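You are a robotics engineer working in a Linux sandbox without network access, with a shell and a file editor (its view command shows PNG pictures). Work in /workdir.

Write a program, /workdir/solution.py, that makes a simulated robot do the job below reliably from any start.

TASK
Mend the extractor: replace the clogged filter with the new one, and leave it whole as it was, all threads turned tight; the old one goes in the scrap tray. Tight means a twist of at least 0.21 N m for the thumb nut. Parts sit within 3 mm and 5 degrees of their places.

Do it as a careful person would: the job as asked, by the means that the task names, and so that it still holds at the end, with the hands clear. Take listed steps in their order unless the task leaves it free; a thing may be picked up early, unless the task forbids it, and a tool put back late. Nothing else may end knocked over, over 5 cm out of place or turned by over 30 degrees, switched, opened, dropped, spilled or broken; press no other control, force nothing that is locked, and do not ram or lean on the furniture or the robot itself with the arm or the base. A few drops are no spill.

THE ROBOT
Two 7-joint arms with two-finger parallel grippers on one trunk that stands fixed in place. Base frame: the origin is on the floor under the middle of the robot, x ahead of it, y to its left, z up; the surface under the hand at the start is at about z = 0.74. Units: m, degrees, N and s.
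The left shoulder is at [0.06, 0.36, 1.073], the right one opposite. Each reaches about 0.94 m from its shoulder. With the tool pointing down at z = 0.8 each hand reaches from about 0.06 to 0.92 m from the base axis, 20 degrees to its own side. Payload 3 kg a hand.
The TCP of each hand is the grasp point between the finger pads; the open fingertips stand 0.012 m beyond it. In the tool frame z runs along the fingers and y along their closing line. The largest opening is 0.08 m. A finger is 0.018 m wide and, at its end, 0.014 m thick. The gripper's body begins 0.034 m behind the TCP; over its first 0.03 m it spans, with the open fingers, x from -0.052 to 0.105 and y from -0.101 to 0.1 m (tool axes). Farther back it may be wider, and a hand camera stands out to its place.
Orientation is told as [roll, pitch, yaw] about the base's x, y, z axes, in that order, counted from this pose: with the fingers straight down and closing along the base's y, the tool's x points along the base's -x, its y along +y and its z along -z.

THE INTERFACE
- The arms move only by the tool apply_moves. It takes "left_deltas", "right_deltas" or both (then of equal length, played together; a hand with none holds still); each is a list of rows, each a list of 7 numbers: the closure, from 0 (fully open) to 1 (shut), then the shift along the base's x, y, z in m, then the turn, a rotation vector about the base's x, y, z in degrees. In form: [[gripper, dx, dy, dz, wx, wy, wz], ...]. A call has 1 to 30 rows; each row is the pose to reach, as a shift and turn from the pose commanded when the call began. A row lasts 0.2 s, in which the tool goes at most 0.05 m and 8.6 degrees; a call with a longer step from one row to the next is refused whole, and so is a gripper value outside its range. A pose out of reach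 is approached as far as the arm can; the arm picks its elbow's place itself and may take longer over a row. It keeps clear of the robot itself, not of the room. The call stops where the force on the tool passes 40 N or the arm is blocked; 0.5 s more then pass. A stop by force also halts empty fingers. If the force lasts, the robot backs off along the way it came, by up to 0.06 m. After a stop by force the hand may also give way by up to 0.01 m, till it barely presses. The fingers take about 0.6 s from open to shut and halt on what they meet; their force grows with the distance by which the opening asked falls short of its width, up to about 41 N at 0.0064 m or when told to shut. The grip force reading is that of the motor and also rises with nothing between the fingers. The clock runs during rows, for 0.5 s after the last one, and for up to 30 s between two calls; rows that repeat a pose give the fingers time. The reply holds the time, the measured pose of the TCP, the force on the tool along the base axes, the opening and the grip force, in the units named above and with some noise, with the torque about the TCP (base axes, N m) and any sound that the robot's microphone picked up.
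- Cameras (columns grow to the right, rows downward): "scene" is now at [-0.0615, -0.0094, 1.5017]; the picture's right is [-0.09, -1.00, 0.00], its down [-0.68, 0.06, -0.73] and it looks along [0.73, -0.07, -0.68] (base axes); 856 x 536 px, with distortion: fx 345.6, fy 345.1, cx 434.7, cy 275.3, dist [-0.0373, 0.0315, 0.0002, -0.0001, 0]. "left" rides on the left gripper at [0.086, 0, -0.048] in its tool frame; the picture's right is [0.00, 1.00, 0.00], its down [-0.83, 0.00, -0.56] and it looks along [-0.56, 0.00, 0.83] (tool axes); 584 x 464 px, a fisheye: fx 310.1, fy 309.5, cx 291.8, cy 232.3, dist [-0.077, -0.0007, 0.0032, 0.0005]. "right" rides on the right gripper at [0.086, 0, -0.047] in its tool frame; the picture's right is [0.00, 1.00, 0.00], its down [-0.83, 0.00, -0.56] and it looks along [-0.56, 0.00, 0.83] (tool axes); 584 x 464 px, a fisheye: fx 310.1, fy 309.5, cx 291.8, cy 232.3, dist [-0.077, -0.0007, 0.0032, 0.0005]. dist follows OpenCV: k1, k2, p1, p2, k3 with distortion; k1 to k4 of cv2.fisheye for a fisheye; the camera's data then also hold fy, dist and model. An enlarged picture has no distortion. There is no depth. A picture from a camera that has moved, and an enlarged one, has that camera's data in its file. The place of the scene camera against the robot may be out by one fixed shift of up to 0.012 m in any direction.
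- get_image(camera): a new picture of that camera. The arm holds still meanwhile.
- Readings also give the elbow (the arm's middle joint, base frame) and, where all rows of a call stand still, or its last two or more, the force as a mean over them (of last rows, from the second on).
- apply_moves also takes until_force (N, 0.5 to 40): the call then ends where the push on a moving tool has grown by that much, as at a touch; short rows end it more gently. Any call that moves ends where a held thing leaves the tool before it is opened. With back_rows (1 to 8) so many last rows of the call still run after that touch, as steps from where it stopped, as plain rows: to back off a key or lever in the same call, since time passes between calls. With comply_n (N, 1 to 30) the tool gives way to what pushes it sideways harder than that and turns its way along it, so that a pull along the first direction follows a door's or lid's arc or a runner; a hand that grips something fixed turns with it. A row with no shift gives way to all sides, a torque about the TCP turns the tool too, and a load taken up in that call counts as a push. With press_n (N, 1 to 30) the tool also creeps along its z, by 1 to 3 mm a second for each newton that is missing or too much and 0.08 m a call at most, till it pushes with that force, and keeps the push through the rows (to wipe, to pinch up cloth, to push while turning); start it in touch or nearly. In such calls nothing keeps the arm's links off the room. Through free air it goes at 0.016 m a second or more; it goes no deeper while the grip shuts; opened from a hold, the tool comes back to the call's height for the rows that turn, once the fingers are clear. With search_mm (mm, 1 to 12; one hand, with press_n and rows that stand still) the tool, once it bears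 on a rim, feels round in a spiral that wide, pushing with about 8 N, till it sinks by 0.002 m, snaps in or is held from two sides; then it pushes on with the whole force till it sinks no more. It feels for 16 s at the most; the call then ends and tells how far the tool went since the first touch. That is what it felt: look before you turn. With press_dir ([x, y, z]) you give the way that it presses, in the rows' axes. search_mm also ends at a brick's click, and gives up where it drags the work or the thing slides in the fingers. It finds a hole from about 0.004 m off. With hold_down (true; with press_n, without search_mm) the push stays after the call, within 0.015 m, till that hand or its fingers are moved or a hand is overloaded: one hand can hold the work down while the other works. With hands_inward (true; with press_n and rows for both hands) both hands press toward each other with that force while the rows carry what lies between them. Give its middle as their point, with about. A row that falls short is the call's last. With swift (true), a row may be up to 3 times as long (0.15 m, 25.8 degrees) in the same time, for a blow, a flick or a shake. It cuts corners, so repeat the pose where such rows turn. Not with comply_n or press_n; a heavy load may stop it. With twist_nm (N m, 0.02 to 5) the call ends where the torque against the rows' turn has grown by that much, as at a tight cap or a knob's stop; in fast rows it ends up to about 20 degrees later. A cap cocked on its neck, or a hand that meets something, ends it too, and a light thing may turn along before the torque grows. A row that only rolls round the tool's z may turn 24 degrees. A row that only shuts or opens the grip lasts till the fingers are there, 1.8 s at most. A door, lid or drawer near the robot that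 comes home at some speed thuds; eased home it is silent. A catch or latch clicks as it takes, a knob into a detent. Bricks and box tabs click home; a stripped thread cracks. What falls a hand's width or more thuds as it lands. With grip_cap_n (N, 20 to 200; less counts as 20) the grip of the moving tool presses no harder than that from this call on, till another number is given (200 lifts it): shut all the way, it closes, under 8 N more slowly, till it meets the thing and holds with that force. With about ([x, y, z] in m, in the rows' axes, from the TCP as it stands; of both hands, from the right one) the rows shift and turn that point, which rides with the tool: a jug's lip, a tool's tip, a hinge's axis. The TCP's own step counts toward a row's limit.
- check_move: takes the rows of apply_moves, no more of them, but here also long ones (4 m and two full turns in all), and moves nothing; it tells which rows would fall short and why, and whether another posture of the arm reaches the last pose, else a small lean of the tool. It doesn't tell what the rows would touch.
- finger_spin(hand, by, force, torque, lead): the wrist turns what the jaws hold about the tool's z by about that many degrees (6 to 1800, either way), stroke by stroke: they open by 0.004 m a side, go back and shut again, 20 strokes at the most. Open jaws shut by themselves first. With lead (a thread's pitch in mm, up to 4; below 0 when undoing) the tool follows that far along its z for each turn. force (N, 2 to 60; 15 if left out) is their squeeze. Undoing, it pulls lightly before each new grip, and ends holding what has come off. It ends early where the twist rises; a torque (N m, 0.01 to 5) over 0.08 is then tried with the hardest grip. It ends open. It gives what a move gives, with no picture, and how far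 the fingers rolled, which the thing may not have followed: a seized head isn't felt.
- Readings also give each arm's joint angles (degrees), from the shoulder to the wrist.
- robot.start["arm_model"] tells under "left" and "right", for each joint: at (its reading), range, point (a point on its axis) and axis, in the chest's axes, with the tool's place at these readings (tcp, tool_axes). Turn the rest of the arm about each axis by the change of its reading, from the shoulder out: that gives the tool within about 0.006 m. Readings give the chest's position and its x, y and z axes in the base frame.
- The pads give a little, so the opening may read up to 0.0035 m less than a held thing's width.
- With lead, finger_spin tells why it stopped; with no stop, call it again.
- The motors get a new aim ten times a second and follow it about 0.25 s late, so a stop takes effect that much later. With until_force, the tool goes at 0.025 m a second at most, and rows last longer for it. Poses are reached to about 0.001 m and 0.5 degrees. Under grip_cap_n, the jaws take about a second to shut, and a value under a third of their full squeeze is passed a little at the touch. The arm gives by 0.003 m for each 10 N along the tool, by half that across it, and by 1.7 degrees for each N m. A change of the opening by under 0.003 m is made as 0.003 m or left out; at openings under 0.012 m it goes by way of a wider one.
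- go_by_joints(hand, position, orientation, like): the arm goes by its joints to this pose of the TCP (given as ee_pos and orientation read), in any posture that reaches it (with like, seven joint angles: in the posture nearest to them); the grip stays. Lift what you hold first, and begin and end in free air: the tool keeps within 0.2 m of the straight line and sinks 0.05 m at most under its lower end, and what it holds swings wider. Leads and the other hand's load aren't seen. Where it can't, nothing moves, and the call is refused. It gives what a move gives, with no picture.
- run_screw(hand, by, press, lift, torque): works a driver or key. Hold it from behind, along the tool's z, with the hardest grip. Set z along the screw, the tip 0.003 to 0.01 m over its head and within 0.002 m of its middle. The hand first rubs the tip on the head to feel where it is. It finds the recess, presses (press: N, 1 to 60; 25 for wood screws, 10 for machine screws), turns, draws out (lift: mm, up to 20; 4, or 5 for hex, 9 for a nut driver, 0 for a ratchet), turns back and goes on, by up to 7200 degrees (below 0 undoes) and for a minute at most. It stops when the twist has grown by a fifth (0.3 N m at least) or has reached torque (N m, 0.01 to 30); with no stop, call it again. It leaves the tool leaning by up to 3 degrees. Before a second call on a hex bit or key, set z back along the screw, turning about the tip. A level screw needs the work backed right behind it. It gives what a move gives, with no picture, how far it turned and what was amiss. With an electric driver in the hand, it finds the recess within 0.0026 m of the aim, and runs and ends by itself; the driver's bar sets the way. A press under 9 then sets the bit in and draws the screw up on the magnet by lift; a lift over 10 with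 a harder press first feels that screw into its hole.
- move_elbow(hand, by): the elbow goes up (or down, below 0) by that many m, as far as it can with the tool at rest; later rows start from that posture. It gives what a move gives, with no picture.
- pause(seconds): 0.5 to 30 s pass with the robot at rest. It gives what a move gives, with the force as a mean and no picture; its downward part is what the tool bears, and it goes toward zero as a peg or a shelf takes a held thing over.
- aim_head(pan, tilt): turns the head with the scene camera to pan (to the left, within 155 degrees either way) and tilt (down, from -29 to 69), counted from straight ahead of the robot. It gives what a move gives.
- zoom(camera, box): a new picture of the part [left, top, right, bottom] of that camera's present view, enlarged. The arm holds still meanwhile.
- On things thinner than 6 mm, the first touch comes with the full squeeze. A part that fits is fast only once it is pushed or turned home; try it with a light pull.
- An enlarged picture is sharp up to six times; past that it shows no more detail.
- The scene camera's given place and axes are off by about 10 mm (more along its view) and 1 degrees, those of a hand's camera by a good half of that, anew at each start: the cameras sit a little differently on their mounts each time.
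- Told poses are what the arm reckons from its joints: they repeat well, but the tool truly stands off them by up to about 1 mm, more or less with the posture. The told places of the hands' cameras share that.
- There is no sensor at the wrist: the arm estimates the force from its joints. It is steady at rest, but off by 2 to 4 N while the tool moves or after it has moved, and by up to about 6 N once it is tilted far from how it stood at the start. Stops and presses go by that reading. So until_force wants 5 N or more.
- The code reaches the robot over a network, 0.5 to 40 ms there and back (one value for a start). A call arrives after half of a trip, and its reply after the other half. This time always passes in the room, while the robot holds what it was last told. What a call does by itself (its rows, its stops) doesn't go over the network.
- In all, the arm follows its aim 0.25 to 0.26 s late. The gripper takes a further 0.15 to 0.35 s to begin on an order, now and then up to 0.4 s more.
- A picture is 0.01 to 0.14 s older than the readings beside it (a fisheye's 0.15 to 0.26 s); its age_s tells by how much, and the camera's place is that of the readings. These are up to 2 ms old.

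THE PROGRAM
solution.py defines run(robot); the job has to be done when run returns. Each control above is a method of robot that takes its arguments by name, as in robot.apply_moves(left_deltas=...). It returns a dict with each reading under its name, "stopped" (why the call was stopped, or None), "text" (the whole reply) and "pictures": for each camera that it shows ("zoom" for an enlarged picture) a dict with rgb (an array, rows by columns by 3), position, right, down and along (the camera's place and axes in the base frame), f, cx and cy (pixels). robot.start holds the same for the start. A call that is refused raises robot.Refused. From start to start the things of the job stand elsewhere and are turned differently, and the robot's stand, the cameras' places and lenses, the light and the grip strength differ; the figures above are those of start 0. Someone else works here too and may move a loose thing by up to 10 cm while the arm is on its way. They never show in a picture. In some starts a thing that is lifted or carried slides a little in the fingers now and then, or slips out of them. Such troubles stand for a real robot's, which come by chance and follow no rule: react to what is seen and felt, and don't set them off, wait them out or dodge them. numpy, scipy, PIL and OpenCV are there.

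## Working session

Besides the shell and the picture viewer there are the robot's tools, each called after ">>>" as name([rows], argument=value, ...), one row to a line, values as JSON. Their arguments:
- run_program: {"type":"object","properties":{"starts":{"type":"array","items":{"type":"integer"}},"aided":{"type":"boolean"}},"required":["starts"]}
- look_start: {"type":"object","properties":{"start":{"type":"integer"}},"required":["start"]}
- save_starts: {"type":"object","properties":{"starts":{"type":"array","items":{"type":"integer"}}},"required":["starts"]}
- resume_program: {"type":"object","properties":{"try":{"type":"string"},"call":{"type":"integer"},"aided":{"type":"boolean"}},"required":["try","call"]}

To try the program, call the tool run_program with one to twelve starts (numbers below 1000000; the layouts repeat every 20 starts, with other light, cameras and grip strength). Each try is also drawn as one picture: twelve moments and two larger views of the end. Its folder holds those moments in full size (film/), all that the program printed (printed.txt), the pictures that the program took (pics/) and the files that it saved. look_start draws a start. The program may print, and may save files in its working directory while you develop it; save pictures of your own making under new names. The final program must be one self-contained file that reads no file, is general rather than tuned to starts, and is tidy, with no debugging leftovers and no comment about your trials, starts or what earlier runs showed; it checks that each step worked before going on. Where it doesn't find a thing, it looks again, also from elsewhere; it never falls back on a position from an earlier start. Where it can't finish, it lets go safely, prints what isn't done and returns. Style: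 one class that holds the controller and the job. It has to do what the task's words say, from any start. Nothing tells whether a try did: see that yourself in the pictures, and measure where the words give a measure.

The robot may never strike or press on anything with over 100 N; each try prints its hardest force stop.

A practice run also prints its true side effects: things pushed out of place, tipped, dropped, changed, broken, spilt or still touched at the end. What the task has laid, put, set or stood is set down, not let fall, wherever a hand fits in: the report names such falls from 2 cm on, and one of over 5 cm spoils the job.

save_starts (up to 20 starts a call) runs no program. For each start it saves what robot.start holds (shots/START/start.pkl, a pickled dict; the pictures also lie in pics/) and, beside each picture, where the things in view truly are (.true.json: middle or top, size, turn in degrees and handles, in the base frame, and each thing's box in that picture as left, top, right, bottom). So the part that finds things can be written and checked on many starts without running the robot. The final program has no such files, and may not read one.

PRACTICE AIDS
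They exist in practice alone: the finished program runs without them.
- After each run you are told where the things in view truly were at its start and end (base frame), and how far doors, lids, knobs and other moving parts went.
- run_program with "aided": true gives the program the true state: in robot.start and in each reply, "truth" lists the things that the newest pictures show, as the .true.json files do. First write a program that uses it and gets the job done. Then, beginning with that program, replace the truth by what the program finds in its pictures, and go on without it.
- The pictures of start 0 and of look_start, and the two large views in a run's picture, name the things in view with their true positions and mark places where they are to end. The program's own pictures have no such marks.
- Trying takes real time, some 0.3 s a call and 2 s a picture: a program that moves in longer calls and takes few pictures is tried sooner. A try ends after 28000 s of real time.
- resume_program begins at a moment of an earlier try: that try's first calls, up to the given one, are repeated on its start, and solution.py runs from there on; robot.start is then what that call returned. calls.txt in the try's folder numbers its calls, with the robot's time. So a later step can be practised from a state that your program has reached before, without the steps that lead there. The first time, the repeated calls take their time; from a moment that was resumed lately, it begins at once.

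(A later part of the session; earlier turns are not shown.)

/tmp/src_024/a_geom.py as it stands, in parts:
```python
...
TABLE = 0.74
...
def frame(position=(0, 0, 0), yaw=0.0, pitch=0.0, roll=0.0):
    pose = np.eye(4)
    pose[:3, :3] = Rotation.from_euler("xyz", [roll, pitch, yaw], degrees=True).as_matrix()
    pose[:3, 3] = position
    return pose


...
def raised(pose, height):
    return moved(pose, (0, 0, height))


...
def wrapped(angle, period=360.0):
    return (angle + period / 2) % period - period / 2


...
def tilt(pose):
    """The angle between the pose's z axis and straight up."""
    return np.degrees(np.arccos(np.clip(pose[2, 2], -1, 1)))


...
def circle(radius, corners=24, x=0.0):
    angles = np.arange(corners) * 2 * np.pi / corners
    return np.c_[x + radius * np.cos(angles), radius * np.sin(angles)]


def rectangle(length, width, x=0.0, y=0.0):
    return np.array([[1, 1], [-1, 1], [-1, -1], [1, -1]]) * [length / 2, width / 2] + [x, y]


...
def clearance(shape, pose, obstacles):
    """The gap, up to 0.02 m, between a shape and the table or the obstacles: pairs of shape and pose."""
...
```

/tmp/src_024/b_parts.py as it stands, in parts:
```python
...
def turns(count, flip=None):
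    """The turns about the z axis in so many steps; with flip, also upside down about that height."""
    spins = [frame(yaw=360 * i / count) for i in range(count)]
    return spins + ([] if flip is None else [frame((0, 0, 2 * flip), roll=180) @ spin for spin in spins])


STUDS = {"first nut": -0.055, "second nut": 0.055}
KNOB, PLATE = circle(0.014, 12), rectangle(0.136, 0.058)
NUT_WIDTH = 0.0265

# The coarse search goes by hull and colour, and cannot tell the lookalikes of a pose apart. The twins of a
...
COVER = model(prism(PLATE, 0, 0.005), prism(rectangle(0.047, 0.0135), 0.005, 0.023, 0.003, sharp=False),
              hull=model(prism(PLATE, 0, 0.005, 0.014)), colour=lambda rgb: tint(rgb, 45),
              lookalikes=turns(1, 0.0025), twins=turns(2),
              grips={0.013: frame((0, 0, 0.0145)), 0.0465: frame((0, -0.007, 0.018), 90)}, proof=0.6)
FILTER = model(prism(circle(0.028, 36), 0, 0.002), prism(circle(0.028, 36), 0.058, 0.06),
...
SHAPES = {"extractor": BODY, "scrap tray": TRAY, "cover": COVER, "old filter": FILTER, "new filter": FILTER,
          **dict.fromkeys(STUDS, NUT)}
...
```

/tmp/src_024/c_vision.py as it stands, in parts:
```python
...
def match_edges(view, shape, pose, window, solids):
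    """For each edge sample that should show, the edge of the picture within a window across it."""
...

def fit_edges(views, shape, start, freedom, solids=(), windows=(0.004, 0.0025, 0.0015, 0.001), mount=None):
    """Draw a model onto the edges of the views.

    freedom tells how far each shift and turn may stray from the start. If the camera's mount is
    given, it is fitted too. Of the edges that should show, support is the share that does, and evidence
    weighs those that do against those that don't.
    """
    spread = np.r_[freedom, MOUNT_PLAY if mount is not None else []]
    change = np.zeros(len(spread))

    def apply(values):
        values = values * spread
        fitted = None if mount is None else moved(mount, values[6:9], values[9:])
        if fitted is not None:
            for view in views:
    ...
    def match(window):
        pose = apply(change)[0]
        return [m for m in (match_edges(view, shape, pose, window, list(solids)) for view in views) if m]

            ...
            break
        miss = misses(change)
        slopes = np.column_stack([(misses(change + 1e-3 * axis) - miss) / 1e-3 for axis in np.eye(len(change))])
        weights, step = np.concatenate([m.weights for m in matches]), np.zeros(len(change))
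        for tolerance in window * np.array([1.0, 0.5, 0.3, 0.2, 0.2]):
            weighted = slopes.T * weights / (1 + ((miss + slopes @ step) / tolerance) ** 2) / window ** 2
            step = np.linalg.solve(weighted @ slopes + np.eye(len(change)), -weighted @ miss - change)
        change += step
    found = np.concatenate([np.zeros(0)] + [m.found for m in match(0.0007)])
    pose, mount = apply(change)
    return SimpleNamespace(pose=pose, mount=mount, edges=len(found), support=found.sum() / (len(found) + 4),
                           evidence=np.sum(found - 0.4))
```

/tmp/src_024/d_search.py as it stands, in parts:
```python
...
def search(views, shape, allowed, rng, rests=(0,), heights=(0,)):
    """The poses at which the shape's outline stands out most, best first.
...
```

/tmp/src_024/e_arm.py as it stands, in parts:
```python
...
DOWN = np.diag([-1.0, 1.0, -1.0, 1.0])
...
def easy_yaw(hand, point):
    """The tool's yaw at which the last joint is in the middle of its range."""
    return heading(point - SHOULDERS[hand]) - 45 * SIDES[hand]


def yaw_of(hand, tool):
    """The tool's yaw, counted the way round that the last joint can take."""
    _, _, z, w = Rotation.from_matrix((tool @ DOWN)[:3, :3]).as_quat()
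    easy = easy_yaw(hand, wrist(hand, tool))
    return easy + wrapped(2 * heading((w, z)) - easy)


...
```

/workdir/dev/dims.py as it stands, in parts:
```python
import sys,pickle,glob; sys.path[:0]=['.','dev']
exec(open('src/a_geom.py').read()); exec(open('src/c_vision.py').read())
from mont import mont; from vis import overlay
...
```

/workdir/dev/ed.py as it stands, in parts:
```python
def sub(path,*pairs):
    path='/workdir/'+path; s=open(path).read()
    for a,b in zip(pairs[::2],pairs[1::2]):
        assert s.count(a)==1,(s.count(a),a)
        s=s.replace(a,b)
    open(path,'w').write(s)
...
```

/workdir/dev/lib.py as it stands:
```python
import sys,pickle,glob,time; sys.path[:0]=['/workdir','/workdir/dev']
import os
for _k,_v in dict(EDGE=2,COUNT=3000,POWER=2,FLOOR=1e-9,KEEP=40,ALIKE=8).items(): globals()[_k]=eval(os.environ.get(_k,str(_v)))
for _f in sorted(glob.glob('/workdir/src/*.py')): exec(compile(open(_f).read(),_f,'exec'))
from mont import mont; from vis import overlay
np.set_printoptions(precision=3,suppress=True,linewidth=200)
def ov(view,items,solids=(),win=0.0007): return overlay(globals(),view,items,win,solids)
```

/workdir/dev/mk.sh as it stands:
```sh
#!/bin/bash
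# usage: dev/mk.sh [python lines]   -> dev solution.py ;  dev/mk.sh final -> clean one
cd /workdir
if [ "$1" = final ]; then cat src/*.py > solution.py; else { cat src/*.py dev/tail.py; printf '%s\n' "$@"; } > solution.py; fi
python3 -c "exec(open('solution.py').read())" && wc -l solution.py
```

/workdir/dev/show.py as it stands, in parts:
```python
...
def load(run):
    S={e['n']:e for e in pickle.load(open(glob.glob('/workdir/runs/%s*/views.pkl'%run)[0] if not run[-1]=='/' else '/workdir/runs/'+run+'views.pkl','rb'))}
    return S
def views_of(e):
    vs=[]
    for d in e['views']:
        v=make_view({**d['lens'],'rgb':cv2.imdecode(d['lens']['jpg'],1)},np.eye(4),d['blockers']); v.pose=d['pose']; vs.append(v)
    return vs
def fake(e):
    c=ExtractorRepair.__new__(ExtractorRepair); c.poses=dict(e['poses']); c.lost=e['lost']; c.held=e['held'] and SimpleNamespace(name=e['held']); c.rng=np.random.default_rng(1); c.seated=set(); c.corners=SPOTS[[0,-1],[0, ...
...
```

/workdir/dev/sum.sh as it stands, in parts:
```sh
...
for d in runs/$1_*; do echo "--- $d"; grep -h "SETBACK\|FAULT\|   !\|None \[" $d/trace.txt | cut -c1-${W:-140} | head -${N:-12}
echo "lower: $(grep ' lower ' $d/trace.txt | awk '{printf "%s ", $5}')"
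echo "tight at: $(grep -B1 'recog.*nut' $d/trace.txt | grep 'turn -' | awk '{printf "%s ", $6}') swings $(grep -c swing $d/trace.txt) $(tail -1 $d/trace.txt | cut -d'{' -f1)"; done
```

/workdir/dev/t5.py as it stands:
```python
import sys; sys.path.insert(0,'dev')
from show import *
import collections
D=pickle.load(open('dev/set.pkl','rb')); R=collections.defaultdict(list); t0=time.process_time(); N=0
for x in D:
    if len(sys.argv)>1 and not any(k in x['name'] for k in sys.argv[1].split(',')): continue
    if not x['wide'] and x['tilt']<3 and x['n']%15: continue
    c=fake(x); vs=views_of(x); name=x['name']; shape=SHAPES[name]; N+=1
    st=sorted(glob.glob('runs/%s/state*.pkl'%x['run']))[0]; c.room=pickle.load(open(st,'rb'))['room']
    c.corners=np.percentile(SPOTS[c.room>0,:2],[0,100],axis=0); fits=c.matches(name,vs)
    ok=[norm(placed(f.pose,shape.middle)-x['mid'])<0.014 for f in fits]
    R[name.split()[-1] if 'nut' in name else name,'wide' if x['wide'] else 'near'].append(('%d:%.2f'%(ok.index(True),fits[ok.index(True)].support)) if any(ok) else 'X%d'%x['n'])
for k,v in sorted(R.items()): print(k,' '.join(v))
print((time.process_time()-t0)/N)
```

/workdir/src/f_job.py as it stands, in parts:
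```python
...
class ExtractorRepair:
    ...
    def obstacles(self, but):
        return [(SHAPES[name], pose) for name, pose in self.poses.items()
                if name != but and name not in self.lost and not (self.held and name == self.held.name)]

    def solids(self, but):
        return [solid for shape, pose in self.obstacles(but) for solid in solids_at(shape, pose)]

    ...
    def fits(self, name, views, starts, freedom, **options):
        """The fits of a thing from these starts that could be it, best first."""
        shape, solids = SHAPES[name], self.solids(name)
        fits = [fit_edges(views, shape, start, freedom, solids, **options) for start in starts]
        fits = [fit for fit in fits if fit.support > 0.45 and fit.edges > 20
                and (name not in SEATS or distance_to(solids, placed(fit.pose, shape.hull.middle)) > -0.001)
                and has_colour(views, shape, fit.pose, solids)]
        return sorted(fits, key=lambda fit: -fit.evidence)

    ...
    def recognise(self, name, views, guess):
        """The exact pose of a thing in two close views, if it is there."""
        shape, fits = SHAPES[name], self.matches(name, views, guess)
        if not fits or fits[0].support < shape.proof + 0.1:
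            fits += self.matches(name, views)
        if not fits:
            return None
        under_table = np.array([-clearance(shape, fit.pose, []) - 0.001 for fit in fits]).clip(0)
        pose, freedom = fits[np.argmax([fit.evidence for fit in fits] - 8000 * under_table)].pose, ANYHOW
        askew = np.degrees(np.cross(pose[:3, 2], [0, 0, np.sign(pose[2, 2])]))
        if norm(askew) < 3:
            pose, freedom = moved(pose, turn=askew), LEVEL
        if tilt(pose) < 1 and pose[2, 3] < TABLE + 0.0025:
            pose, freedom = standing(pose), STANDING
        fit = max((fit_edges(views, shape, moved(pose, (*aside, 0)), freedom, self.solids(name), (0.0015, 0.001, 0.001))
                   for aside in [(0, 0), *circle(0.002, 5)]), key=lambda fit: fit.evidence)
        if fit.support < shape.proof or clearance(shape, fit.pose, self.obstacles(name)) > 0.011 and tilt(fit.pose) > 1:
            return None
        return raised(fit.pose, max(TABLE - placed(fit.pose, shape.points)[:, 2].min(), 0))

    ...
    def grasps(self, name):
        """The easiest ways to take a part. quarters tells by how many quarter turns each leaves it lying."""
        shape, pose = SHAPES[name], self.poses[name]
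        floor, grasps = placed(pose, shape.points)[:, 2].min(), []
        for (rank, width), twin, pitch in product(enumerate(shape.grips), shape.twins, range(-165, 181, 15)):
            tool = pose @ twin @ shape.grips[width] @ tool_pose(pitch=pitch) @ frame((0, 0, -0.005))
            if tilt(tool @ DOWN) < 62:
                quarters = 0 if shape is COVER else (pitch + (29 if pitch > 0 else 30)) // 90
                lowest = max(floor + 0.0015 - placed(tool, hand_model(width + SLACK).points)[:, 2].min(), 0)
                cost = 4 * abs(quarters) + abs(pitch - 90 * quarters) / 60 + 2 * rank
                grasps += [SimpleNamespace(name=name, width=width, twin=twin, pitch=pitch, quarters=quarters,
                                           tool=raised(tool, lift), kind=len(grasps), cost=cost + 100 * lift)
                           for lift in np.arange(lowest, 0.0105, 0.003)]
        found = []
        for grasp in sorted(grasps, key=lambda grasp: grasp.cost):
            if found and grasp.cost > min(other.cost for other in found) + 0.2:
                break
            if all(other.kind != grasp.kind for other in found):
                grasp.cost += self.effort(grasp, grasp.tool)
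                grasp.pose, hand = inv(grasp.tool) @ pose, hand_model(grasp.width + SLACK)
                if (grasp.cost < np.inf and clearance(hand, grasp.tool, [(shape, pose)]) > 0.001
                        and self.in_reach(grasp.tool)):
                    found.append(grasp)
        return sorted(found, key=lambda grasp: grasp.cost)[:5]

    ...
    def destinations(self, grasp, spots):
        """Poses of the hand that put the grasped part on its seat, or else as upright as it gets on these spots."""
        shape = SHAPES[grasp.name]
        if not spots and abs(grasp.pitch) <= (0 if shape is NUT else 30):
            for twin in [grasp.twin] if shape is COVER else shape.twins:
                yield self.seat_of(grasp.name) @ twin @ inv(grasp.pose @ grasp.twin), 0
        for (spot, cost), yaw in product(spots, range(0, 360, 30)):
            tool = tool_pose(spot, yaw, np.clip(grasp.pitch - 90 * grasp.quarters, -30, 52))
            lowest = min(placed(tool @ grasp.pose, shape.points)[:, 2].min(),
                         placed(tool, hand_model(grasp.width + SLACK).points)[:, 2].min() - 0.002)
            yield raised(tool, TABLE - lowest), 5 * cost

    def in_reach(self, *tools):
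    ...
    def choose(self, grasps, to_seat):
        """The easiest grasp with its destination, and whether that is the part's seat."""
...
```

```bash
cd /workdir; for s in 600 606; do echo "== $s"; grep -v "fall short\|turn \|inhand\|confirm\|swing" runs/025_start$s/trace.txt | awk '/FAULT drop second/{f=1} f' | cut -c1-175 | sed 's/\[\[.*//' | head -27; done
```

```text
== 600
 336  477.4 r FAULT drop second nut [726.1 -32.4 897.9 y87.8 t0.3]
 336  477.4 r SETBACK RuntimeError: the second nut slipped out of the fingers
 345  487.4 r   wide second nut #24 ['[701.6 -120.0 754.4 y40.8 t91.1]0.73', '[688.6 -104.3 754.9 y40.2 t90.4]0.67']
 351  496.4 r   recog second nut #25 [701.8 -119.6 754.0 y40.2 t90.2] d[ 0.2  0.4 -0.4] 
 352  496.4 r   located second nut err [ 1.   0.2 -0.1] true yaw -140.0 tilt 90
 352  496.4 r   grasps [] 0.1s
 361  511.8 l   recog second nut #26 [703.0 -119.4 753.8 y41.5 t89.4] d[ 1.2  0.2 -0.2] 
 362  511.8 l   located second nut err [ 2.1  0.3 -0.2] true yaw -140.0 tilt 90
 362  511.8 l   grasps [] 0.1s
 362  511.8 l SETBACK RuntimeError: the hand cannot get at the part
 372  527.3 r   recog second nut #27 [701.6 -119.7 753.9 y39.8 t90.2] d[-1.3 -0.3  0.2] 
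 373  527.3 r   located second nut err [ 0.8  0.1 -0.1] true yaw -140.0 tilt 90
 373  527.3 r   grasps [] 0.1s
 381  541.5 l   recog second nut #28 [703.0 -119.4 753.7 y42.3 t89.2] d[ 1.3  0.2 -0.2] 
 382  541.5 l   located second nut err [ 2.   0.2 -0.1] true yaw -140.0 tilt 90
 382  541.5 l   grasps [] 0.1s
 382  541.5 l SETBACK RuntimeError: the hand cannot get at the part
 392  557.0 r   recog second nut #29 [701.8 -119.7 753.9 y39.7 t90.2] d[-1.1 -0.2  0.2] 
 393  557.0 r   located second nut err [ 1.   0.1 -0.1] true yaw -140.0 tilt 90
 394  557.0 r   grasps [(135, 8.8)] 0.1s
 395  557.0 r   plan pitch 135 q 1 from [698.0 -114.4 766.1 y-57.1 t45.2] to [565.0 50.0 765.6 y-60.0 t45.0] table 0.4s
 413  584.0 r    ! stopped in row 6 (right hand): the force on the tool changed by as much as was asked; the commanded pose now lies on the row's line, as far along as the too
 413  584.0 r SETBACK RuntimeError: stopped in row 6 (right hand): the force on the tool changed by as much as was asked
 414  584.0 r   plan pitch 135 q 1 from [698.0 -114.4 766.1 y-57.1 t45.2] to [565.0 50.0 765.6 y-60.0 t45.0] table 0.2s
 429  597.7 r   lower 1.9 xy [0.3 0.2] F [-1.2, -2.3, 6.4]
 440  612.1 r   recog second nut #34 [566.8 45.0 753.7 y29.6 t90.2] d[-2.6 -0.2 -1.7] 
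 441  612.1 r   located second nut err [ 1.1  0.5 -0.3] true yaw -150.0 tilt 90
== 606
 295  441.4 r FAULT drop second nut [622.4 -135.5 897.8 y53.3 t0.0]
 295  441.4 r SETBACK RuntimeError: the second nut slipped out of the fingers
 303  450.3 r   wide second nut #24 ['[614.0 -206.0 754.8 y-171.6 t89.4]0.73', '[611.1 -186.0 754.5 y-171.4 t91.0]0.61']
 309  459.0 r   recog second nut #25 [614.4 -205.7 754.0 y-171.0 t90.1] d[ 0.4  0.3 -0.8] 
 310  459.0 r   located second nut err [ 0.2 -0.3 -0.1] true yaw 10.0 tilt 90
 317  459.0 r   grasps [(-90, 6.7), (-120, 6.9), (-105, 7.0), (-120, 7.7), (105, 7.8)] 0.2s
 318  459.0 r   plan pitch -90 q -1 from [611.1 -196.1 764.9 y99.0 t21.2] to [615.0 -280.0 764.4 y90.0 t0.0] table 0.4s
 351  495.2 r   lower 0.3 xy [ 0.6 -0.2] F [-2.5, 0.4, 7.2]
 361  506.7 r   recog second nut #29 [614.0 -290.6 754.0 y-0.6 t90.1] d[ 0.7 -0.4  0.2] 
 362  506.7 r   located second nut err [ 0.1 -0.1  0. ] true yaw 0.0 tilt 90
 368  513.6 r   recog second nut #30 [613.9 -290.7 754.3 y-0.6 t90.1] d[-0.2 -0.1  0.2] 
 369  513.6 r   located second nut err [-0.1 -0.2  0.3] true yaw 0.0 tilt 90
 374  513.6 r   grasps [(-90, 4.2), (-75, 4.8), (-105, 4.8), (90, 5.1), (105, 5.6)] 0.0s
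 375  513.6 r   plan pitch -90 q -1 from [613.7 -280.7 759.3 y89.6 t2.5] to [610.0 -290.0 758.5 y90.0 t0.0] table 0.4s
 399  537.9 r   lower -0.1 xy [0. 0.] F [-3.6, -1.0, 7.8]
 409  549.7 r   recog second nut #34 [610.2 -300.2 754.2 y-0.8 t90.1] d[ 0.2 -0.2  0.8] 
 410  549.7 r   located second nut err [ 0.3 -0.7  0.2] true yaw 0.0 tilt 90
 416  556.5 r   recog second nut #35 [610.2 -300.2 753.7 y-0.8 t90.1] d[-0.1 -0.  -0.5] 
 417  556.5 r   located second nut err [ 0.2 -0.7 -0.3] true yaw 0.0 tilt 90
 422  556.5 r   grasps [(-90, 4.2), (-75, 4.8), (-105, 4.8), (90, 5.1), (105, 5.6)] 0.0s
 423  556.5 r   plan pitch -90 q -1 from [610.4 -290.2 758.6 y89.6 t2.1] to [610.0 -290.0 758.5 y90.0 t0.0] table 0.4s
 453  586.6 r   lower -0.7 xy [0.  0.2] F [-1.7, -1.1, 7.2]
 463  598.2 r   recog second nut #39 [607.4 -299.3 754.3 y0.0 t90.0] d[-2.6  0.5  1.5] 
 464  598.2 r   located second nut err [0.4 0.2 0.3] true yaw 1.0 tilt 90
 470  605.1 r   recog second nut #40 [607.4 -299.3 754.3 y-0.1 t90.1] d[-0.1 -0.   0. ] 
 471  605.1 r   located second nut err [0.3 0.2 0.3] true yaw 1.0 tilt 90
 479  605.1 r   grasps [(-90, 4.5), (-75, 5.1), (-105, 5.1), (-90, 5.2), (90, 5.4)] 0.1s
```

```bash
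cd /workdir; cat dev/t8.py; sed -n '/ 369  513.6/,/ 375  513.6/p' runs/025_start606/trace.txt | cut -c1-200; grep -h "grasps \[(" runs/02[13]*/trace.txt | grep -v "(0," | grep "(45\|(60\|(-30\|(-45" | cut -c1-130 | head -8; sed -n '/def grasps/,/def seat_of/p' /tmp/src_021/f_job.py
```

```text
import sys; sys.path.insert(0,'dev')
from show import *
run,n,hand=sys.argv[1],int(sys.argv[2]),sys.argv[3]
e=load(run+'/')[n]; c=fake(e); name=e['name']; c.poses[name]=e['pose']; c.lost=set(); c.hand=hand; c.in_reach=lambda *a: True
s=pickle.load(open(sorted(glob.glob('runs/%s/state*.pkl'%run))[0],'rb')); c.room=s['room']; c.corners=s['corners']
print({k:v[:3,3].round(3) for k,v in c.poses.items()})
ef=c.effort
def effort(*a):
    r=ef(*a); t=a[-1]; L.append('%.0f/%.0f:%.1f'%(heading(-t[:3,2]),tilt(t@DOWN),r)); return r
c.effort=effort; L=[]
g=c.grasps(name); print(' '.join(L[:12])); print([(x.pitch,x.width,round(float(x.cost),1)) for x in g]); print(list(c.free_spots(name)))
if g: r=c.choose(g,False); print(r[0].tool[:3,3],r[1][:3,3],tilt(r[1]))
 369  513.6 r   located second nut err [-0.1 -0.2  0.3] true yaw 0.0 tilt 90
 374  513.6 r   grasps [(-90, 4.2), (-75, 4.8), (-105, 4.8), (90, 5.1), (105, 5.6)] 0.0s
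 375  513.6 r   plan pitch -90 q -1 from [613.7 -280.7 759.3 y89.6 t2.5] to [610.0 -290.0 758.5 y90.0 t0.0] table 0.4s
 175  259.0 l   grasps [(-15, 1.6), (-15, 1.7), (-30, 2.2), (45, 2.2), (45, 2.2)] 0.4s
 499  683.6 r   grasps [(60, 4.0)] 0.1s
 690  903.5 l   grasps [(-30, 2.0), (-30, 2.1), (-30, 2.2), (-30, 2.3), (-30, 2.4)] 0.6s
1493 1920.9 r   grasps [(30, 1.9), (45, 1.9), (45, 2.0), (30, 2.0), (30, 2.0)] 0.5s
1630 2076.1 r   grasps [(15, 3.7), (-15, 4.6), (45, 4.8)] 0.6s
 362  522.3 l   grasps [(60, 2.7)] 0.0s
 921 1144.0 l   grasps [(60, 1.9)] 0.0s
1094 1298.4 l   grasps [(60, 2.7)] 0.0s
    def grasps(self, name):
        """The ways to take a part, easiest first. quarters tells by how many quarter turns each leaves it lying."""
        shape, pose = SHAPES[name], self.poses[name]
        hand, floor = hand_model(shape.width + 0.013), placed(pose, shape.points)[:, 2].min()
        grasps = []
        for twin, pitch in product(shape.twins, range(-165, 181, 15)):
            quarters = int(np.ceil((pitch - 60) / 90) if pitch > 0 else np.floor((pitch + 30) / 90))
            tool = pose @ twin @ shape.grip @ tool_pose(pitch=pitch) @ frame((0, 0, -0.005))
            if tilt(tool @ DOWN) > 62 or (shape is COVER and quarters % 2):
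                continue
            lowest = max(floor + 0.0015 - placed(tool, hand.points)[:, 2].min(), 0)
            grasps += [SimpleNamespace(name=name, tool=raised(tool, lift), twin=twin, pitch=pitch, quarters=quarters,
                                       cost=4 * abs(quarters) + abs(pitch - 90 * quarters) / 60 + 100 * lift)
                       for lift in np.arange(lowest, 0.0105, 0.003)]
        found = []
        for grasp in sorted(grasps, key=lambda grasp: grasp.cost):
            if found and grasp.cost > min(other.cost for other in found) + 0.2:
                break
            if not any(other.twin is grasp.twin and other.pitch == grasp.pitch for other in found):
                grasp.cost += self.effort(name, grasp.tool)
                grasp.pose = inv(grasp.tool) @ pose
                if grasp.cost < np.inf and clearance(hand, grasp.tool, [(shape, pose)]) > 0.001:
                    found.append(grasp)
        return sorted(found, key=lambda grasp: grasp.cost)[:5]

    def seat_of(self, name):
```

```bash
cd /workdir; grep "plan \|grasps" runs/025_start600/trace.txt | sed -n '12,19p' | cut -c1-150; echo; grep -B7 -A6 "limit at 46" runs/025_start606/trace.txt | head -16 | cut -c1-170; echo; grep -v "turn \|inhand\|confirm\|swing" runs/025_start601/trace.txt | awk '/FAULT drop/{f=1} f' | cut -c1-195 | sed 's/\[\[.*//' | head -16; python3 dev/t8.py 025_start601 $(grep "recog cover" runs/025_start601/trace.txt | tail -1 | sed 's/.*#\([0-9]*\).*/\1/') left
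```

```text
 447  612.1 r   grasps [(-90, 4.2), (-105, 4.7), (-75, 4.7), (90, 5.0), (105, 5.5)] 0.0s
 448  612.1 r   plan pitch -90 q -1 from [561.7 53.5 758.7 y119.7 t2.6] to [565.0 50.0 758.5 y120.0 t0.0] table 0.3s
 498  655.8 r   grasps [(-90, 4.1), (-105, 4.7), (-75, 4.7), (90, 5.0), (105, 5.5)] 0.1s
 499  655.8 r   plan pitch -90 q -1 from [565.4 49.6 758.6 y120.2 t0.4] to [570.0 50.0 758.5 y120.0 t0.0] table 0.4s
 558  708.6 r   grasps [(-90, 4.1), (-105, 4.7), (-75, 4.7), (90, 4.9), (105, 5.5)] 0.1s
 559  708.6 r   plan pitch -90 q -1 from [570.7 49.8 758.6 y119.9 t0.3] to [570.0 50.0 758.5 y120.0 t0.0] table 0.4s
 616  759.1 r   grasps [(-90, 4.1), (-105, 4.7), (-75, 4.7), (90, 5.0), (105, 5.5)] 0.1s
 617  759.1 r   plan pitch -90 q -1 from [571.2 49.6 758.6 y119.7 t0.5] to [570.0 50.0 758.5 y120.0 t0.0] table 0.4s

3322 3148.6 r   recog second nut #309 [600.0 -274.9 753.7 y0.2 t90.1] d[0.2 0.  0.2] [['0.88/180', '0.70/179']] 0.2s
3323 3148.6 r   located second nut err [-0.1 -0.4 -0.3] true yaw 1.0 tilt 90
3328 3148.6 r   grasps [(-90, 4.1), (-75, 4.8), (-105, 4.8), (90, 5.1), (105, 5.6)] 0.1s
3329 3148.6 r   plan pitch -90 q -1 from [599.9 -264.8 758.7 y90.5 t0.4] to [600.0 -265.0 758.5 y90.0 t0.0] table 0.4s
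3333 3154.1 r   confirm second nut #310 0.84/98 [-0.5 -0.6  0. ]
3338 3159.3 r   inhand #311 0.81/91 [ 0.3  0.5 -0.1] [-0.   2.4 -0.1] w 0.0262
3341 3161.7 r   inhand #312 0.79/91 [-0.3  0.1  0.1] [-0.   0.8 -0. ] w 0.0262
3342 3164.6 r    ! stopped in row 4 (right hand): the force on the tool passed its limit at 46 N (the readings are from after the stop); the commanded pose is now the mea
3342 3164.6 r SETBACK RuntimeError: stopped in row 4 (right hand): the force on the tool passed its limit at 46 N (the readings are from after the stop)
3343 3164.6 r   plan pitch -90 q -1 from [599.9 -264.8 758.7 y90.5 t0.4] to [600.0 -265.0 758.5 y90.0 t0.0] table 0.4s
3346 3168.7 r SETBACK RuntimeError: stopped in row 4 (right hand): the force on the tool passed its limit at 46 N (the readings are from after the stop)
3348 3170.6 r == bring second nut False
3354 3178.5 r   wide second nut #313 ['[781.8 -353.1 812.3 y-71.1 t157.2]0.55', '[616.7 -255.4 753.5 y5.3 t120.1]0.49']
3360 3187.7 r   recog second nut #314 None  [[], ['0.54/137']] 1.7s
3366 3196.8 r   recog second nut #315 [616.3 -274.7 754.3 y179.6 t90.0] d[ -0.3 -19.3   0.8] [['0.51/152'], ['0.91/181', '0.87/181', '0.70/180']] 1.9s
3367 3196.8 r   located second nut err [-0.6 -0.2  0.3] true yaw 0.0 tilt 90

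 383  519.4 l FAULT drop cover [721.8 120.8 897.4 y52.2 t0.1]
 383  519.4 l SETBACK RuntimeError: the cover slipped out of the fingers
 391  529.0 l   wide cover #30 ['[633.9 183.4 762.1 y157.7 t178.9]0.97', '[633.9 183.4 762.2 y157.7 t178.9]0.97']
 397  538.4 l   recog cover #31 [633.7 182.9 763.0 y157.7 t180.0] d[-0.2 -0.5  0.9] 
 398  538.4 l   located cover err [ 0.7 -0.1  0.5] true yaw 158.0 tilt 180
 398  538.4 l   grasps [] 0.2s
 407  553.3 r   recog cover #32 [633.9 182.5 763.0 y157.8 t180.0] d[ 0.2 -0.4 -0. ] 
 408  553.3 r   located cover err [ 0.9 -0.5  0.5] true yaw 158.0 tilt 180
 408  553.3 r   grasps [] 0.1s
 408  553.3 r SETBACK RuntimeError: the hand cannot get at the part
 419  569.2 l   recog cover #33 [633.8 182.9 763.0 y157.7 t180.0] d[-0.1  0.4  0. ] 
 420  569.2 l   located cover err [ 0.8 -0.1  0.5] true yaw 158.0 tilt 180
 420  569.2 l   grasps [] 0.1s
 429  584.1 r   recog cover #34 [634.0 182.6 763.0 y157.8 t180.0] d[ 0.2 -0.3 -0. ] 
 430  584.1 r   located cover err [ 1.  -0.4  0.5] true yaw 158.0 tilt 180
 430  584.1 r   grasps [] 0.1s
{'extractor': array([0.755, 0.101, 0.74 ]), 'old filter': array([0.755, 0.101, 0.788]), 'cover': array([0.634, 0.182, 0.763]), 'first nut': array([0.565, 0.045, 0.74 ]), 'second nut': array([0.55, 0.3 , 0.74]), 'scrap tray': array([ 0.649, -0.119,  0.744]), 'new filter': array([0.732, 0.315, 0.747])}
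-22/45:inf 158/45:2.0 -22/30:inf -22/30:inf 158/30:0.9 158/30:1.6 -22/15:0.6 -22/15:inf 158/15:0.5 158/15:1.4 -22/45:inf 158/45:2.0
[]
[(array([0.565, 0.175, 0.74 ]), np.float64(0.5027037525016821)), (array([0.575, 0.53 , 0.74 ]), np.float64(1.4548973605412332)), (array([0.54 , 0.455, 0.74 ]), np.float64(1.66230339797383))]
```

```bash
cd /workdir; grep -v "turn \|inhand\|swing\|None\|fall short" runs/025_start604/trace.txt | awk '/FAULT drop/{f=1} f' | grep "first nut\|FAULT\|SETB\|  !" | grep -v "wide.*\[\]\|located" | cut -c1-165 | sed 's/d\[[^]]*\]//' | awk 'NR<8 || /moved|fell|confirm|!/' | head -20
```

```text
 167  242.3 r FAULT drop first nut [559.9 40.9 897.4 y174.0 t0.2]
 167  242.3 r SETBACK RuntimeError: the first nut slipped out of the fingers
 168  243.4 r    ! heard: thud, thud
 175  251.7 r   wide first nut #15 ['[761.1 422.2 770.5 y41.9 t148.0]0.55', '[760.7 412.6 751.8 y41.9 t27.2]0.52']
 196  286.0 l   wide first nut #18 ['[603.4 25.3 821.1 y144.6 t99.0]0.54', '[614.4 41.3 816.8 y144.7 t80.5]0.51']
 214  314.6 l   wide first nut #21 ['[589.2 225.2 761.4 y107.1 t116.4]0.60', '[570.0 184.9 778.7 y-97.4 t63.7]0.56']
 285  431.5 r SETBACK RuntimeError: the first nut is not to be found
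1467 2132.9 l   confirm first nut #168 0.28/76 [ 1.2 -1.6  0. ]
1467 2132.9 l SETBACK RuntimeError: the first nut has moved
1482 2160.4 l    ! left hand out of reach, approached as far as the arm can: row 8 (row 8: joint 6 at its end (1 is at the shoulder); short by 0.038 m and 1.0 degree
1482 2160.4 l SETBACK RuntimeError: the hand fell short
```

```bash
cd /workdir; ls runs/025_start606 | head -5; sed -n '3339,3349p' runs/025_start606/calls.txt | cut -c1-420; ls runs/025_start606/pics | wc -l; ls runs/025_start606/pics | grep -n "^33[34]" | head; python3 dev/show.py 4 0.55 025_start606:310,312,313
```

```text
calls.txt
film
film.png
pics
printed.txt
3339 3161.0 s apply_moves
3340 3161.7 s apply_moves
3341 3161.7 s zoom
3342 3164.6 s apply_moves
3343 3164.9 s check_move
3344 3166.1 s apply_moves
3345 3167.2 s apply_moves
3346 3168.7 s apply_moves
3347 3169.8 s apply_moves
3348 3170.6 s apply_moves
3349 3173.0 s apply_moves
1312
895:3330_zoom.json
896:3330_zoom.png
897:3333_zoom.json
898:3333_zoom.png
899:334_zoom.json
900:334_zoom.png
```

View /workdir/pics/m1.png

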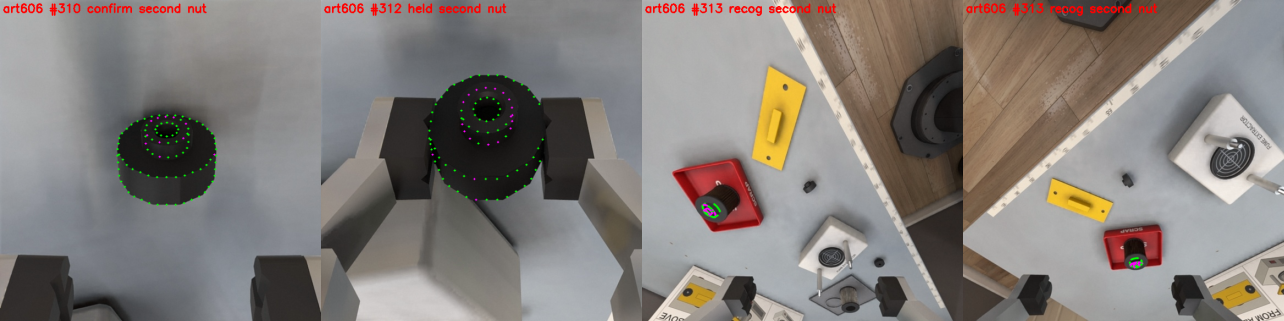

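```bash
cd /workdir; awk '/FAULT drop/{f=1} f' runs/025_start604/trace.txt | grep "recog first nut #[0-9]* \[" | sed 's/d\[[^]]*\]//' | cut -c13-150 | awk '{k=int(substr($6,2)/15)" "int($7/15)} !(k in s){s[k]=1; print}' | tee /tmp/fp.txt; python3 dev/show.py 6 0.4 025_start604:$(sed 's/.*#\([0-9]*\).*/\1/' /tmp/fp.txt | head -6 | paste -sd,)
```

```text
l   recog first nut #43 [529.8 55.8 764.9 y30.8 t71.6]  [['0.55/155', '0.50/141'], ['0.81/183', '0.72/169', '0.71/153']] 2.4s
l   recog first nut #44 [548.7 48.5 767.0 y-150.3 t112.4]  [['0.74/136', '0.69/157'], ['0.80/175', '0.72/166', '0.72/162']] 2.3s
l   recog first nut #57 [539.8 60.2 751.0 y42.6 t69.2]  [['0.60/119', '0.53/104'], ['0.71/143', '0.71/140', '0.69/149']] 2.4s
l   recog first nut #61 [745.8 457.0 761.9 y112.6 t130.9]  [[], ['0.71/64', '0.69/64', '0.47/86']] 1.9s
l   recog first nut #72 [525.3 44.4 752.4 y-144.2 t68.5]  [[], ['0.78/136', '0.76/135', '0.76/133']] 2.5s
l   recog first nut #74 [524.3 49.1 765.0 y31.6 t71.7]  [['0.71/119', '0.76/89'], ['0.75/157', '0.74/154', '0.76/133']] 2.1s
r   recog first nut #81 [548.1 40.3 756.4 y94.2 t101.8]  [['0.64/101', '0.55/137'], ['0.78/148', '0.79/132', '0.82/114']] 2.0s
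r   recog first nut #102 [545.0 29.6 757.5 y74.8 t106.9]  [['0.78/92', '0.65/85']] 0.2s
r   recog first nut #103 [526.1 28.6 808.4 y39.2 t105.6]  [[], ['0.67/183', '0.77/129', '0.77/128']] 2.4s
l   recog first nut #164 [553.1 74.5 754.3 y-135.8 t73.0]  [['0.46/158'], ['0.70/180', '0.79/116', '0.73/138']] 2.8s
l   recog first nut #289 [557.2 52.6 762.7 y-133.9 t112.2]  [['0.73/162', '0.68/129'], ['0.79/170', '0.78/168', '0.75/168']] 2.3s
```

View /workdir/pics/m1.png

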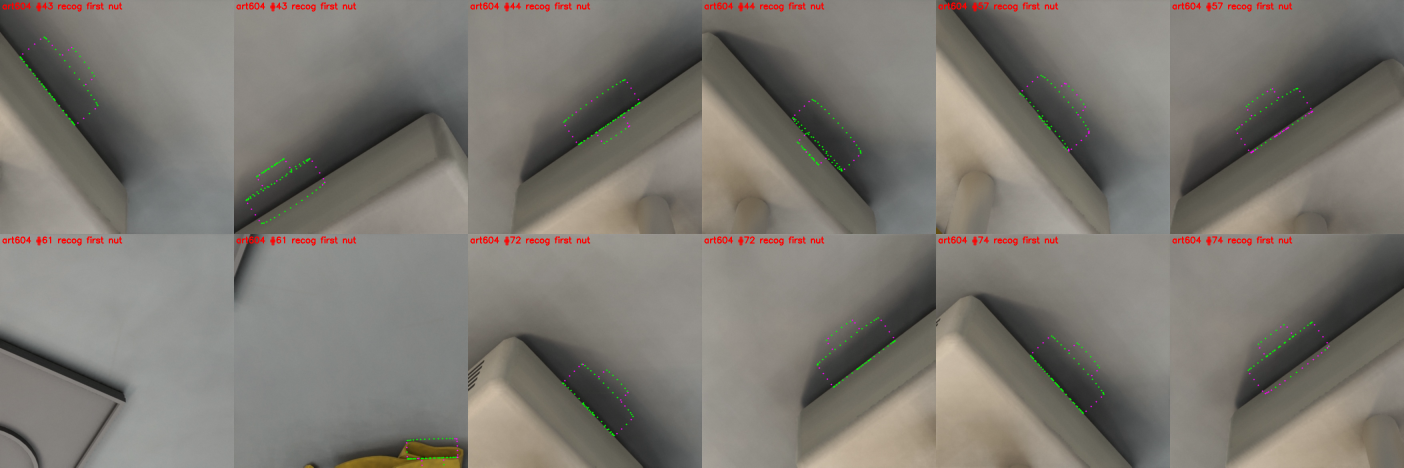

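```bash
cd /workdir; cat > dev/t12.py <<'EOF'
import sys,re; sys.path.insert(0,'dev')
from show import *
import collections
def weakest(vs,shape,pose,solids):
    ms=[m for m in (match_edges(v,shape,pose,0.0007,solids) for v in vs) if m]
    if not ms: return 0
    ws=[(m.across@circle(1,12)[:6].T)**4 for m in ms]
    return np.mean([np.min(m.found@w/(w.sum(axis=0)+1)) for m,w in zip(ms,ws)])
R=collections.defaultdict(list)
for tr in sorted(glob.glob('runs/02[135]*/trace.txt')):
    run=tr.split('/')[1]; L=open(tr).read().split('\n'); S=load(run+'/'); cnt=collections.Counter()
    for i,l in enumerate(L[:-1]):
        m=re.search(r'recog ([a-z ]+) #(\d+) \[',l)
        if not m: continue
        t=re.search(r'located %s err \[(.*?)\] true yaw \S+ tilt (\d+)'%m.group(1),L[i+1]); e=S[int(m.group(2))]
        if run=='025_start604' and e['name']=='first nut' and e['n']>15: kind='false'
        elif t and norm(np.array(t.group(1).split(),float))<6: kind='up' if int(t.group(2))<3 else 'tumbled'
        else: continue
        key=(e['name'].split()[-1],kind); cnt[key]+=1
        if cnt[key]>(40 if kind=='false' else 7): continue
        c=fake(e); R[key].append((round(weakest(views_of(e),SHAPES[e['name']],e['pose'],c.solids(e['name'])),2),run[-3:],e['n']))
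for k,v in sorted(R.items()):
    v.sort(); a=[x[0] for x in v]; print(k,len(v),np.percentile(a,[0,5,25,50,95,100]).round(2),[(float(x[0]),)+x[1:] for x in (v[-3:] if k[1]=='false' else v[:3])])
EOF
time python3 dev/t12.py
```

```text
('cover', 'tumbled') 16 [0.72 0.74 0.78 0.8  0.89 0.92] [(0.72, '408', 40), (0.74, '408', 37), (0.74, '600', 76)]
('cover', 'up') 116 [0.52 0.61 0.75 0.8  0.9  0.92] [(0.52, '403', 35), (0.57, '410', 61), (0.59, '207', 39)]
('extractor', 'up') 93 [0.52 0.58 0.61 0.65 0.79 0.81] [(0.52, '410', 63), (0.53, '610', 75), (0.55, '401', 53)]
('filter', 'tumbled') 8 [0.6  0.6  0.65 0.71 0.82 0.83] [(0.6, '403', 49), (0.61, '207', 46), (0.66, '403', 52)]
('filter', 'up') 119 [0.65 0.72 0.78 0.82 0.88 0.89] [(0.65, '610', 54), (0.69, '610', 42), (0.71, '209', 43)]
('nut', 'false') 40 [0.   0.01 0.02 0.02 0.1  0.16] [(0.1, '604', 103), (0.12, '604', 258), (0.16, '604', 61)]
('nut', 'tumbled') 54 [0.56 0.6  0.74 0.77 0.85 0.91] [(0.56, '410', 81), (0.58, '410', 110), (0.58, '410', 146)]
('nut', 'up') 184 [0.77 0.9  0.92 0.94 0.96 0.96] [(0.77, '207', 20), (0.88, '608', 25), (0.89, '208', 9)]
('tray', 'up') 53 [0.75 0.83 0.89 0.92 0.96 0.97] [(0.75, '610', 123), (0.77, '610', 49), (0.8, '208', 129)]
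real	0m28.973s
user	0m26.715s
sys	0m2.381s
```

```bash
cd /workdir; python3 dev/t5.py > /tmp/t5_old.txt 2>&1 &
cd /workdir; python3 dev/t6.py > /tmp/t6_old.txt 2>&1; wait; python3 - <<'EOF'
import sys; sys.path.insert(0,'dev')
from ed import *
sub('src/c_vision.py',
'''def fit_edges(views,''','''def weakest_share(match):
    """The share of the edges that show, among those that run the way in which the fewest do."""
    ways = (match.across @ circle(1, 12).T) ** 4
    return np.min(match.found @ ways / (ways.sum(axis=0) + 1))


def fit_edges(views,''',
'''    given, it is fitted too. Of the edges that should show, support is the share that does, and evidence
    weighs those that do against those that don't.
''','''    given, it is fitted too. Of the edges that should show, support is the share that does, and evidence
    weighs those that do against those that don't; all_round is low where the model only lies along a streak.
''',
'''    found = np.concatenate([np.zeros(0)] + [m.found for m in match(0.0007)])
''','''    matches = match(0.0007)
    found = np.concatenate([np.zeros(0)] + [m.found for m in matches])
''',
'''                           evidence=np.sum(found - 0.4))''',
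'''                           evidence=np.sum(found - 0.4), all_round=np.mean([*map(weakest_share, matches)] or 0))''')
sub('src/f_job.py',
'''if fit.support > 0.45 and fit.edges > 20
''','''if fit.support > 0.45 and fit.all_round > 0.22 and fit.edges > 20
''',
'''        if fit.support < shape.proof or clearance(shape, fit.pose, self.obstacles(name)) > 0.011 and tilt(fit.pose) > 1:
''','''        if fit.support < shape.proof or fit.all_round < 0.3:
''',
'''        """Poses of the hand that put the grasped part on its seat, or else as upright as it gets on these spots."""
''','''        """Poses of the hand that put the grasped part on its seat, or else as upright as it gets on these spots.

        A part that stays on its side is turned so that the grasp which rights it comes easy.
        """
''',
'''            yield raised(tool, TABLE - lowest), 5 * cost
''','''            next_roll = abs(wrapped(yaw + 90 * (1 - grasp.quarters) - easy_yaw(self.hand, spot)))
            yield raised(tool, TABLE - lowest), 5 * cost + grasp.quarters % 2 * next_roll / 50
''')
EOF
dev/mk.sh; python3 dev/t5.py > /tmp/t5_new.txt 2>&1 &
cd /workdir; python3 dev/t6.py > /tmp/t6_new.txt 2>&1; wait; for f in t5_old t5_new; do echo $f $(grep -o "X[0-9]*" /tmp/$f.txt | wc -l) first: $(grep -o " 0:" /tmp/$f.txt | wc -l) all: $(grep -o "[0-9]:0" /tmp/$f.txt | wc -l); done; diff /tmp/t6_old.txt /tmp/t6_new.txt | cut -c1-250 | head; tail -3 /tmp/t6_new.txt | cut -c1-300; python3 dev/t10.py 2 | grep "WRONG" | cut -c1-120; python3 dev/t8.py 025_start606 30 right | tail -3 | cut -c1-200
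```

```text
1486 solution.py
Still running in the background as job /tmp/bash_jobs.1000/82c87bd133bd (pid 7070).
```

```bash
cat /tmp/bash_jobs.1000/82c87bd133bd/stdout; tail -3 /tmp/bash_jobs.1000/82c87bd133bd/stderr
```

```text
1486 solution.py
t5_old 0 first: 81 all: 84
t5_new 0 first: 81 all: 84
319 [('020_start203', 5, 'scrap tray', array([-0.014,  0.005,  0.017])), ('020_start206', 2, 'scrap tray', array([-0.014,  0.003,  0.014]))]
023_start401 17 true 0 got None WRONG []
023_start401 19 true 0 got None WRONG []
023_start410 76 true 180 got 0 WRONG ['t178 0.78/204 ev80 sunk0.6', 't1 0.91/145 ev78 sunk5.4']
025_start604 44 true 0 got None WRONG []
025_start604 57 true 0 got None WRONG []
[(-90, 0.0265, 4.2), (-75, 0.0265, 4.8), (-105, 0.0265, 4.8), (90, 0.0265, 5.1), (105, 0.0265, 5.6)]
[(array([ 0.61, -0.29,  0.74]), np.float64(0.723998125870324)), (array([ 0.6 , -0.37,  0.74]), np.float64(1.091463500889311)), (array([ 0.63 , -0.495,  0.74 ]), np.float64(1.1854794749279325))]
[ 0.614 -0.281  0.759] [ 0.615 -0.281  0.754] 89.99999999999999
```

```bash
cd /workdir; python3 - <<'EOF'
import sys; sys.path.insert(0,'dev')
from ed import *
sub('src/b_parts.py',
'''              lookalikes=turns(1, 0.0025), twins=turns(2),
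              grips={0.013: frame((0, 0, 0.0145)), 0.0465: frame((0, -0.007, 0.018), 90)}, proof=0.6)''',
'''              lookalikes=turns(1, 0.0025), twins=turns(2), proof=0.6,
              grips={0.013: frame((0, 0, 0.0145)), 0.0465: frame((0, -0.007, 0.018), 90),
                     PLATE_WIDTH: frame((0.052, 0, 0.0045))})''',
'''KNOB, PLATE = circle(0.014, 12), rectangle(0.136, 0.058)
NUT_WIDTH = 0.0265
''','''NUT_WIDTH, PLATE_WIDTH = 0.0265, 0.058
KNOB, PLATE = circle(0.014, 12), rectangle(0.136, PLATE_WIDTH)
''')
sub('src/f_job.py',
'''quarters = 0 if shape is COVER else (pitch + (29 if pitch > 0 else 30)) // 90''',
'''quarters = 2 * ((pitch + 135) // 270) if shape is COVER else (pitch + (29 if pitch > 0 else 30)) // 90''',
'''        A part that stays on its side is turned so that the grasp which rights it comes easy.
        """
        shape = SHAPES[grasp.name]
''','''        A part that is not righted yet is turned so that the next grasp comes easy.
        """
        shape, least = SHAPES[grasp.name], -60 if grasp.width == PLATE_WIDTH else -30
''',
'''90 * grasp.quarters, -30, 52))''','''90 * grasp.quarters, least, 52))''',
'''            next_roll = abs(wrapped(yaw + 90 * (1 - grasp.quarters) - easy_yaw(self.hand, spot)))
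            yield raised(tool, TABLE - lowest), 5 * cost + grasp.quarters % 2 * next_roll / 50
''','''            next_roll = abs(wrapped(yaw + 180 * (grasp.quarters == -1) - easy_yaw(self.hand, spot)))
            yield raised(tool, TABLE - lowest), 5 * cost + (next_roll / 50 if grasp.quarters else 0)
''')
EOF
dev/mk.sh; python3 dev/t8.py 025_start601 31 left | tail -4 | cut -c1-200;  python3 dev/t8.py 025_start601 31 right | tail -3 | cut -c1-200; grep "==" runs/025_start601/trace.txt | tail -3; grep "==" runs/025_start606/trace.txt | sed -n 4,8p
```

```text
1487 solution.py
-22/45:inf 158/45:2.0 -22/45:inf 158/45:2.0 -22/45:inf 158/45:2.0 68/45:inf -112/45:inf -22/45:inf 158/45:2.1 -22/45:inf 158/45:2.1
[(180, 0.058, 12.1), (165, 0.058, 12.7), (-165, 0.058, 12.7)]
[(array([0.565, 0.175, 0.74 ]), np.float64(0.5025244123778936)), (array([0.575, 0.53 , 0.74 ]), np.float64(1.454339541650929)), (array([0.54 , 0.455, 0.74 ]), np.float64(1.6617289513983908))]
[0.586 0.203 0.763] [0.591 0.13  0.763] 180.0
[(180, 0.058, 12.6), (165, 0.058, 13.3), (-165, 0.058, 13.9), (150, 0.058, 13.9), (-150, 0.058, 14.1)]
[(array([0.565, 0.175, 0.74 ]), np.float64(0.7810091547684331)), (array([0.52 , 0.105, 0.74 ]), np.float64(2.0081636959925206)), (array([ 0.52, -0.02,  0.74]), np.float64(2.122768229258159))]
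[0.586 0.203 0.763] [0.565 0.227 0.763] 180.0
 347  481.1 l == bring cover False
 496  676.0 r == bring cover False
 620  852.7 r == bring cover False
 257  407.8 r == bring second nut False
1610 1620.8 r == bring cover False
1702 1719.7 r == bring old filter True
1824 1806.7 r == bring second nut False
3348 3170.6 r == bring second nut False
```

```bash
cd /workdir; cat > /tmp/q.py <<'EOF'
import sys; sys.path.insert(0,'dev')
from show import *
run='025_start601'; e=load(run+'/')[31]; s=pickle.load(open(sorted(glob.glob('runs/%s/state*.pkl'%run))[0],'rb'))
for sign in (1,-1):
    COVER.grips[PLATE_WIDTH][0,3]=0.052*sign
    c=fake(e); c.poses['cover']=e['pose']; c.lost=set(); c.hand='left'; c.in_reach=lambda *a: True; c.room=s['room']; c.corners=s['corners']
    for i in range(3):
        g=c.grasps('cover'); print(sign,[(x.pitch,x.width,round(float(x.cost),1)) for x in g])
        if not g: break
        g,goal,_=c.choose(g,False); t=goal@inv(g.pose); print('   ->',goal[:3,3].round(3),round(tilt(goal)),'tool',t[:3,3].round(3),round(yaw_of('left',g.tool)),round(yaw_of('left',t)),round(tilt(t@DOWN)))
        if tilt(goal)<90: break
        c.poses['cover']=goal
EOF
python3 /tmp/q.py
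```

```text
1 [(180, 0.058, 12.1), (165, 0.058, 12.7), (-165, 0.058, 12.7)]
   -> [0.591 0.13  0.763] 180 tool [0.565 0.175 0.764] -22 -60 0
1 [(180, 0.058, 12.0)]
   -> [0.591 0.13  0.763] 180 tool [0.565 0.175 0.764] -60 -60 0
1 [(180, 0.058, 12.0)]
   -> [0.591 0.13  0.763] 180 tool [0.565 0.175 0.764] -60 -60 0
-1 [(-135, 0.058, 8.3), (-120, 0.058, 9.2)]
   -> [0.552 0.175 0.806] 75 tool [0.565 0.175 0.86 ] -202 -180 60
```

```bash
cd /workdir; sed -i 's/PLATE_WIDTH: frame((0.052,/PLATE_WIDTH: frame((-0.052,/' src/b_parts.py; dev/mk.sh "RESUME='/workdir/runs/025_start601/state496.pkl'" "def MAIN(d): d.bring('cover')" "LIMIT=1100"
```

```text
1489 solution.py
```

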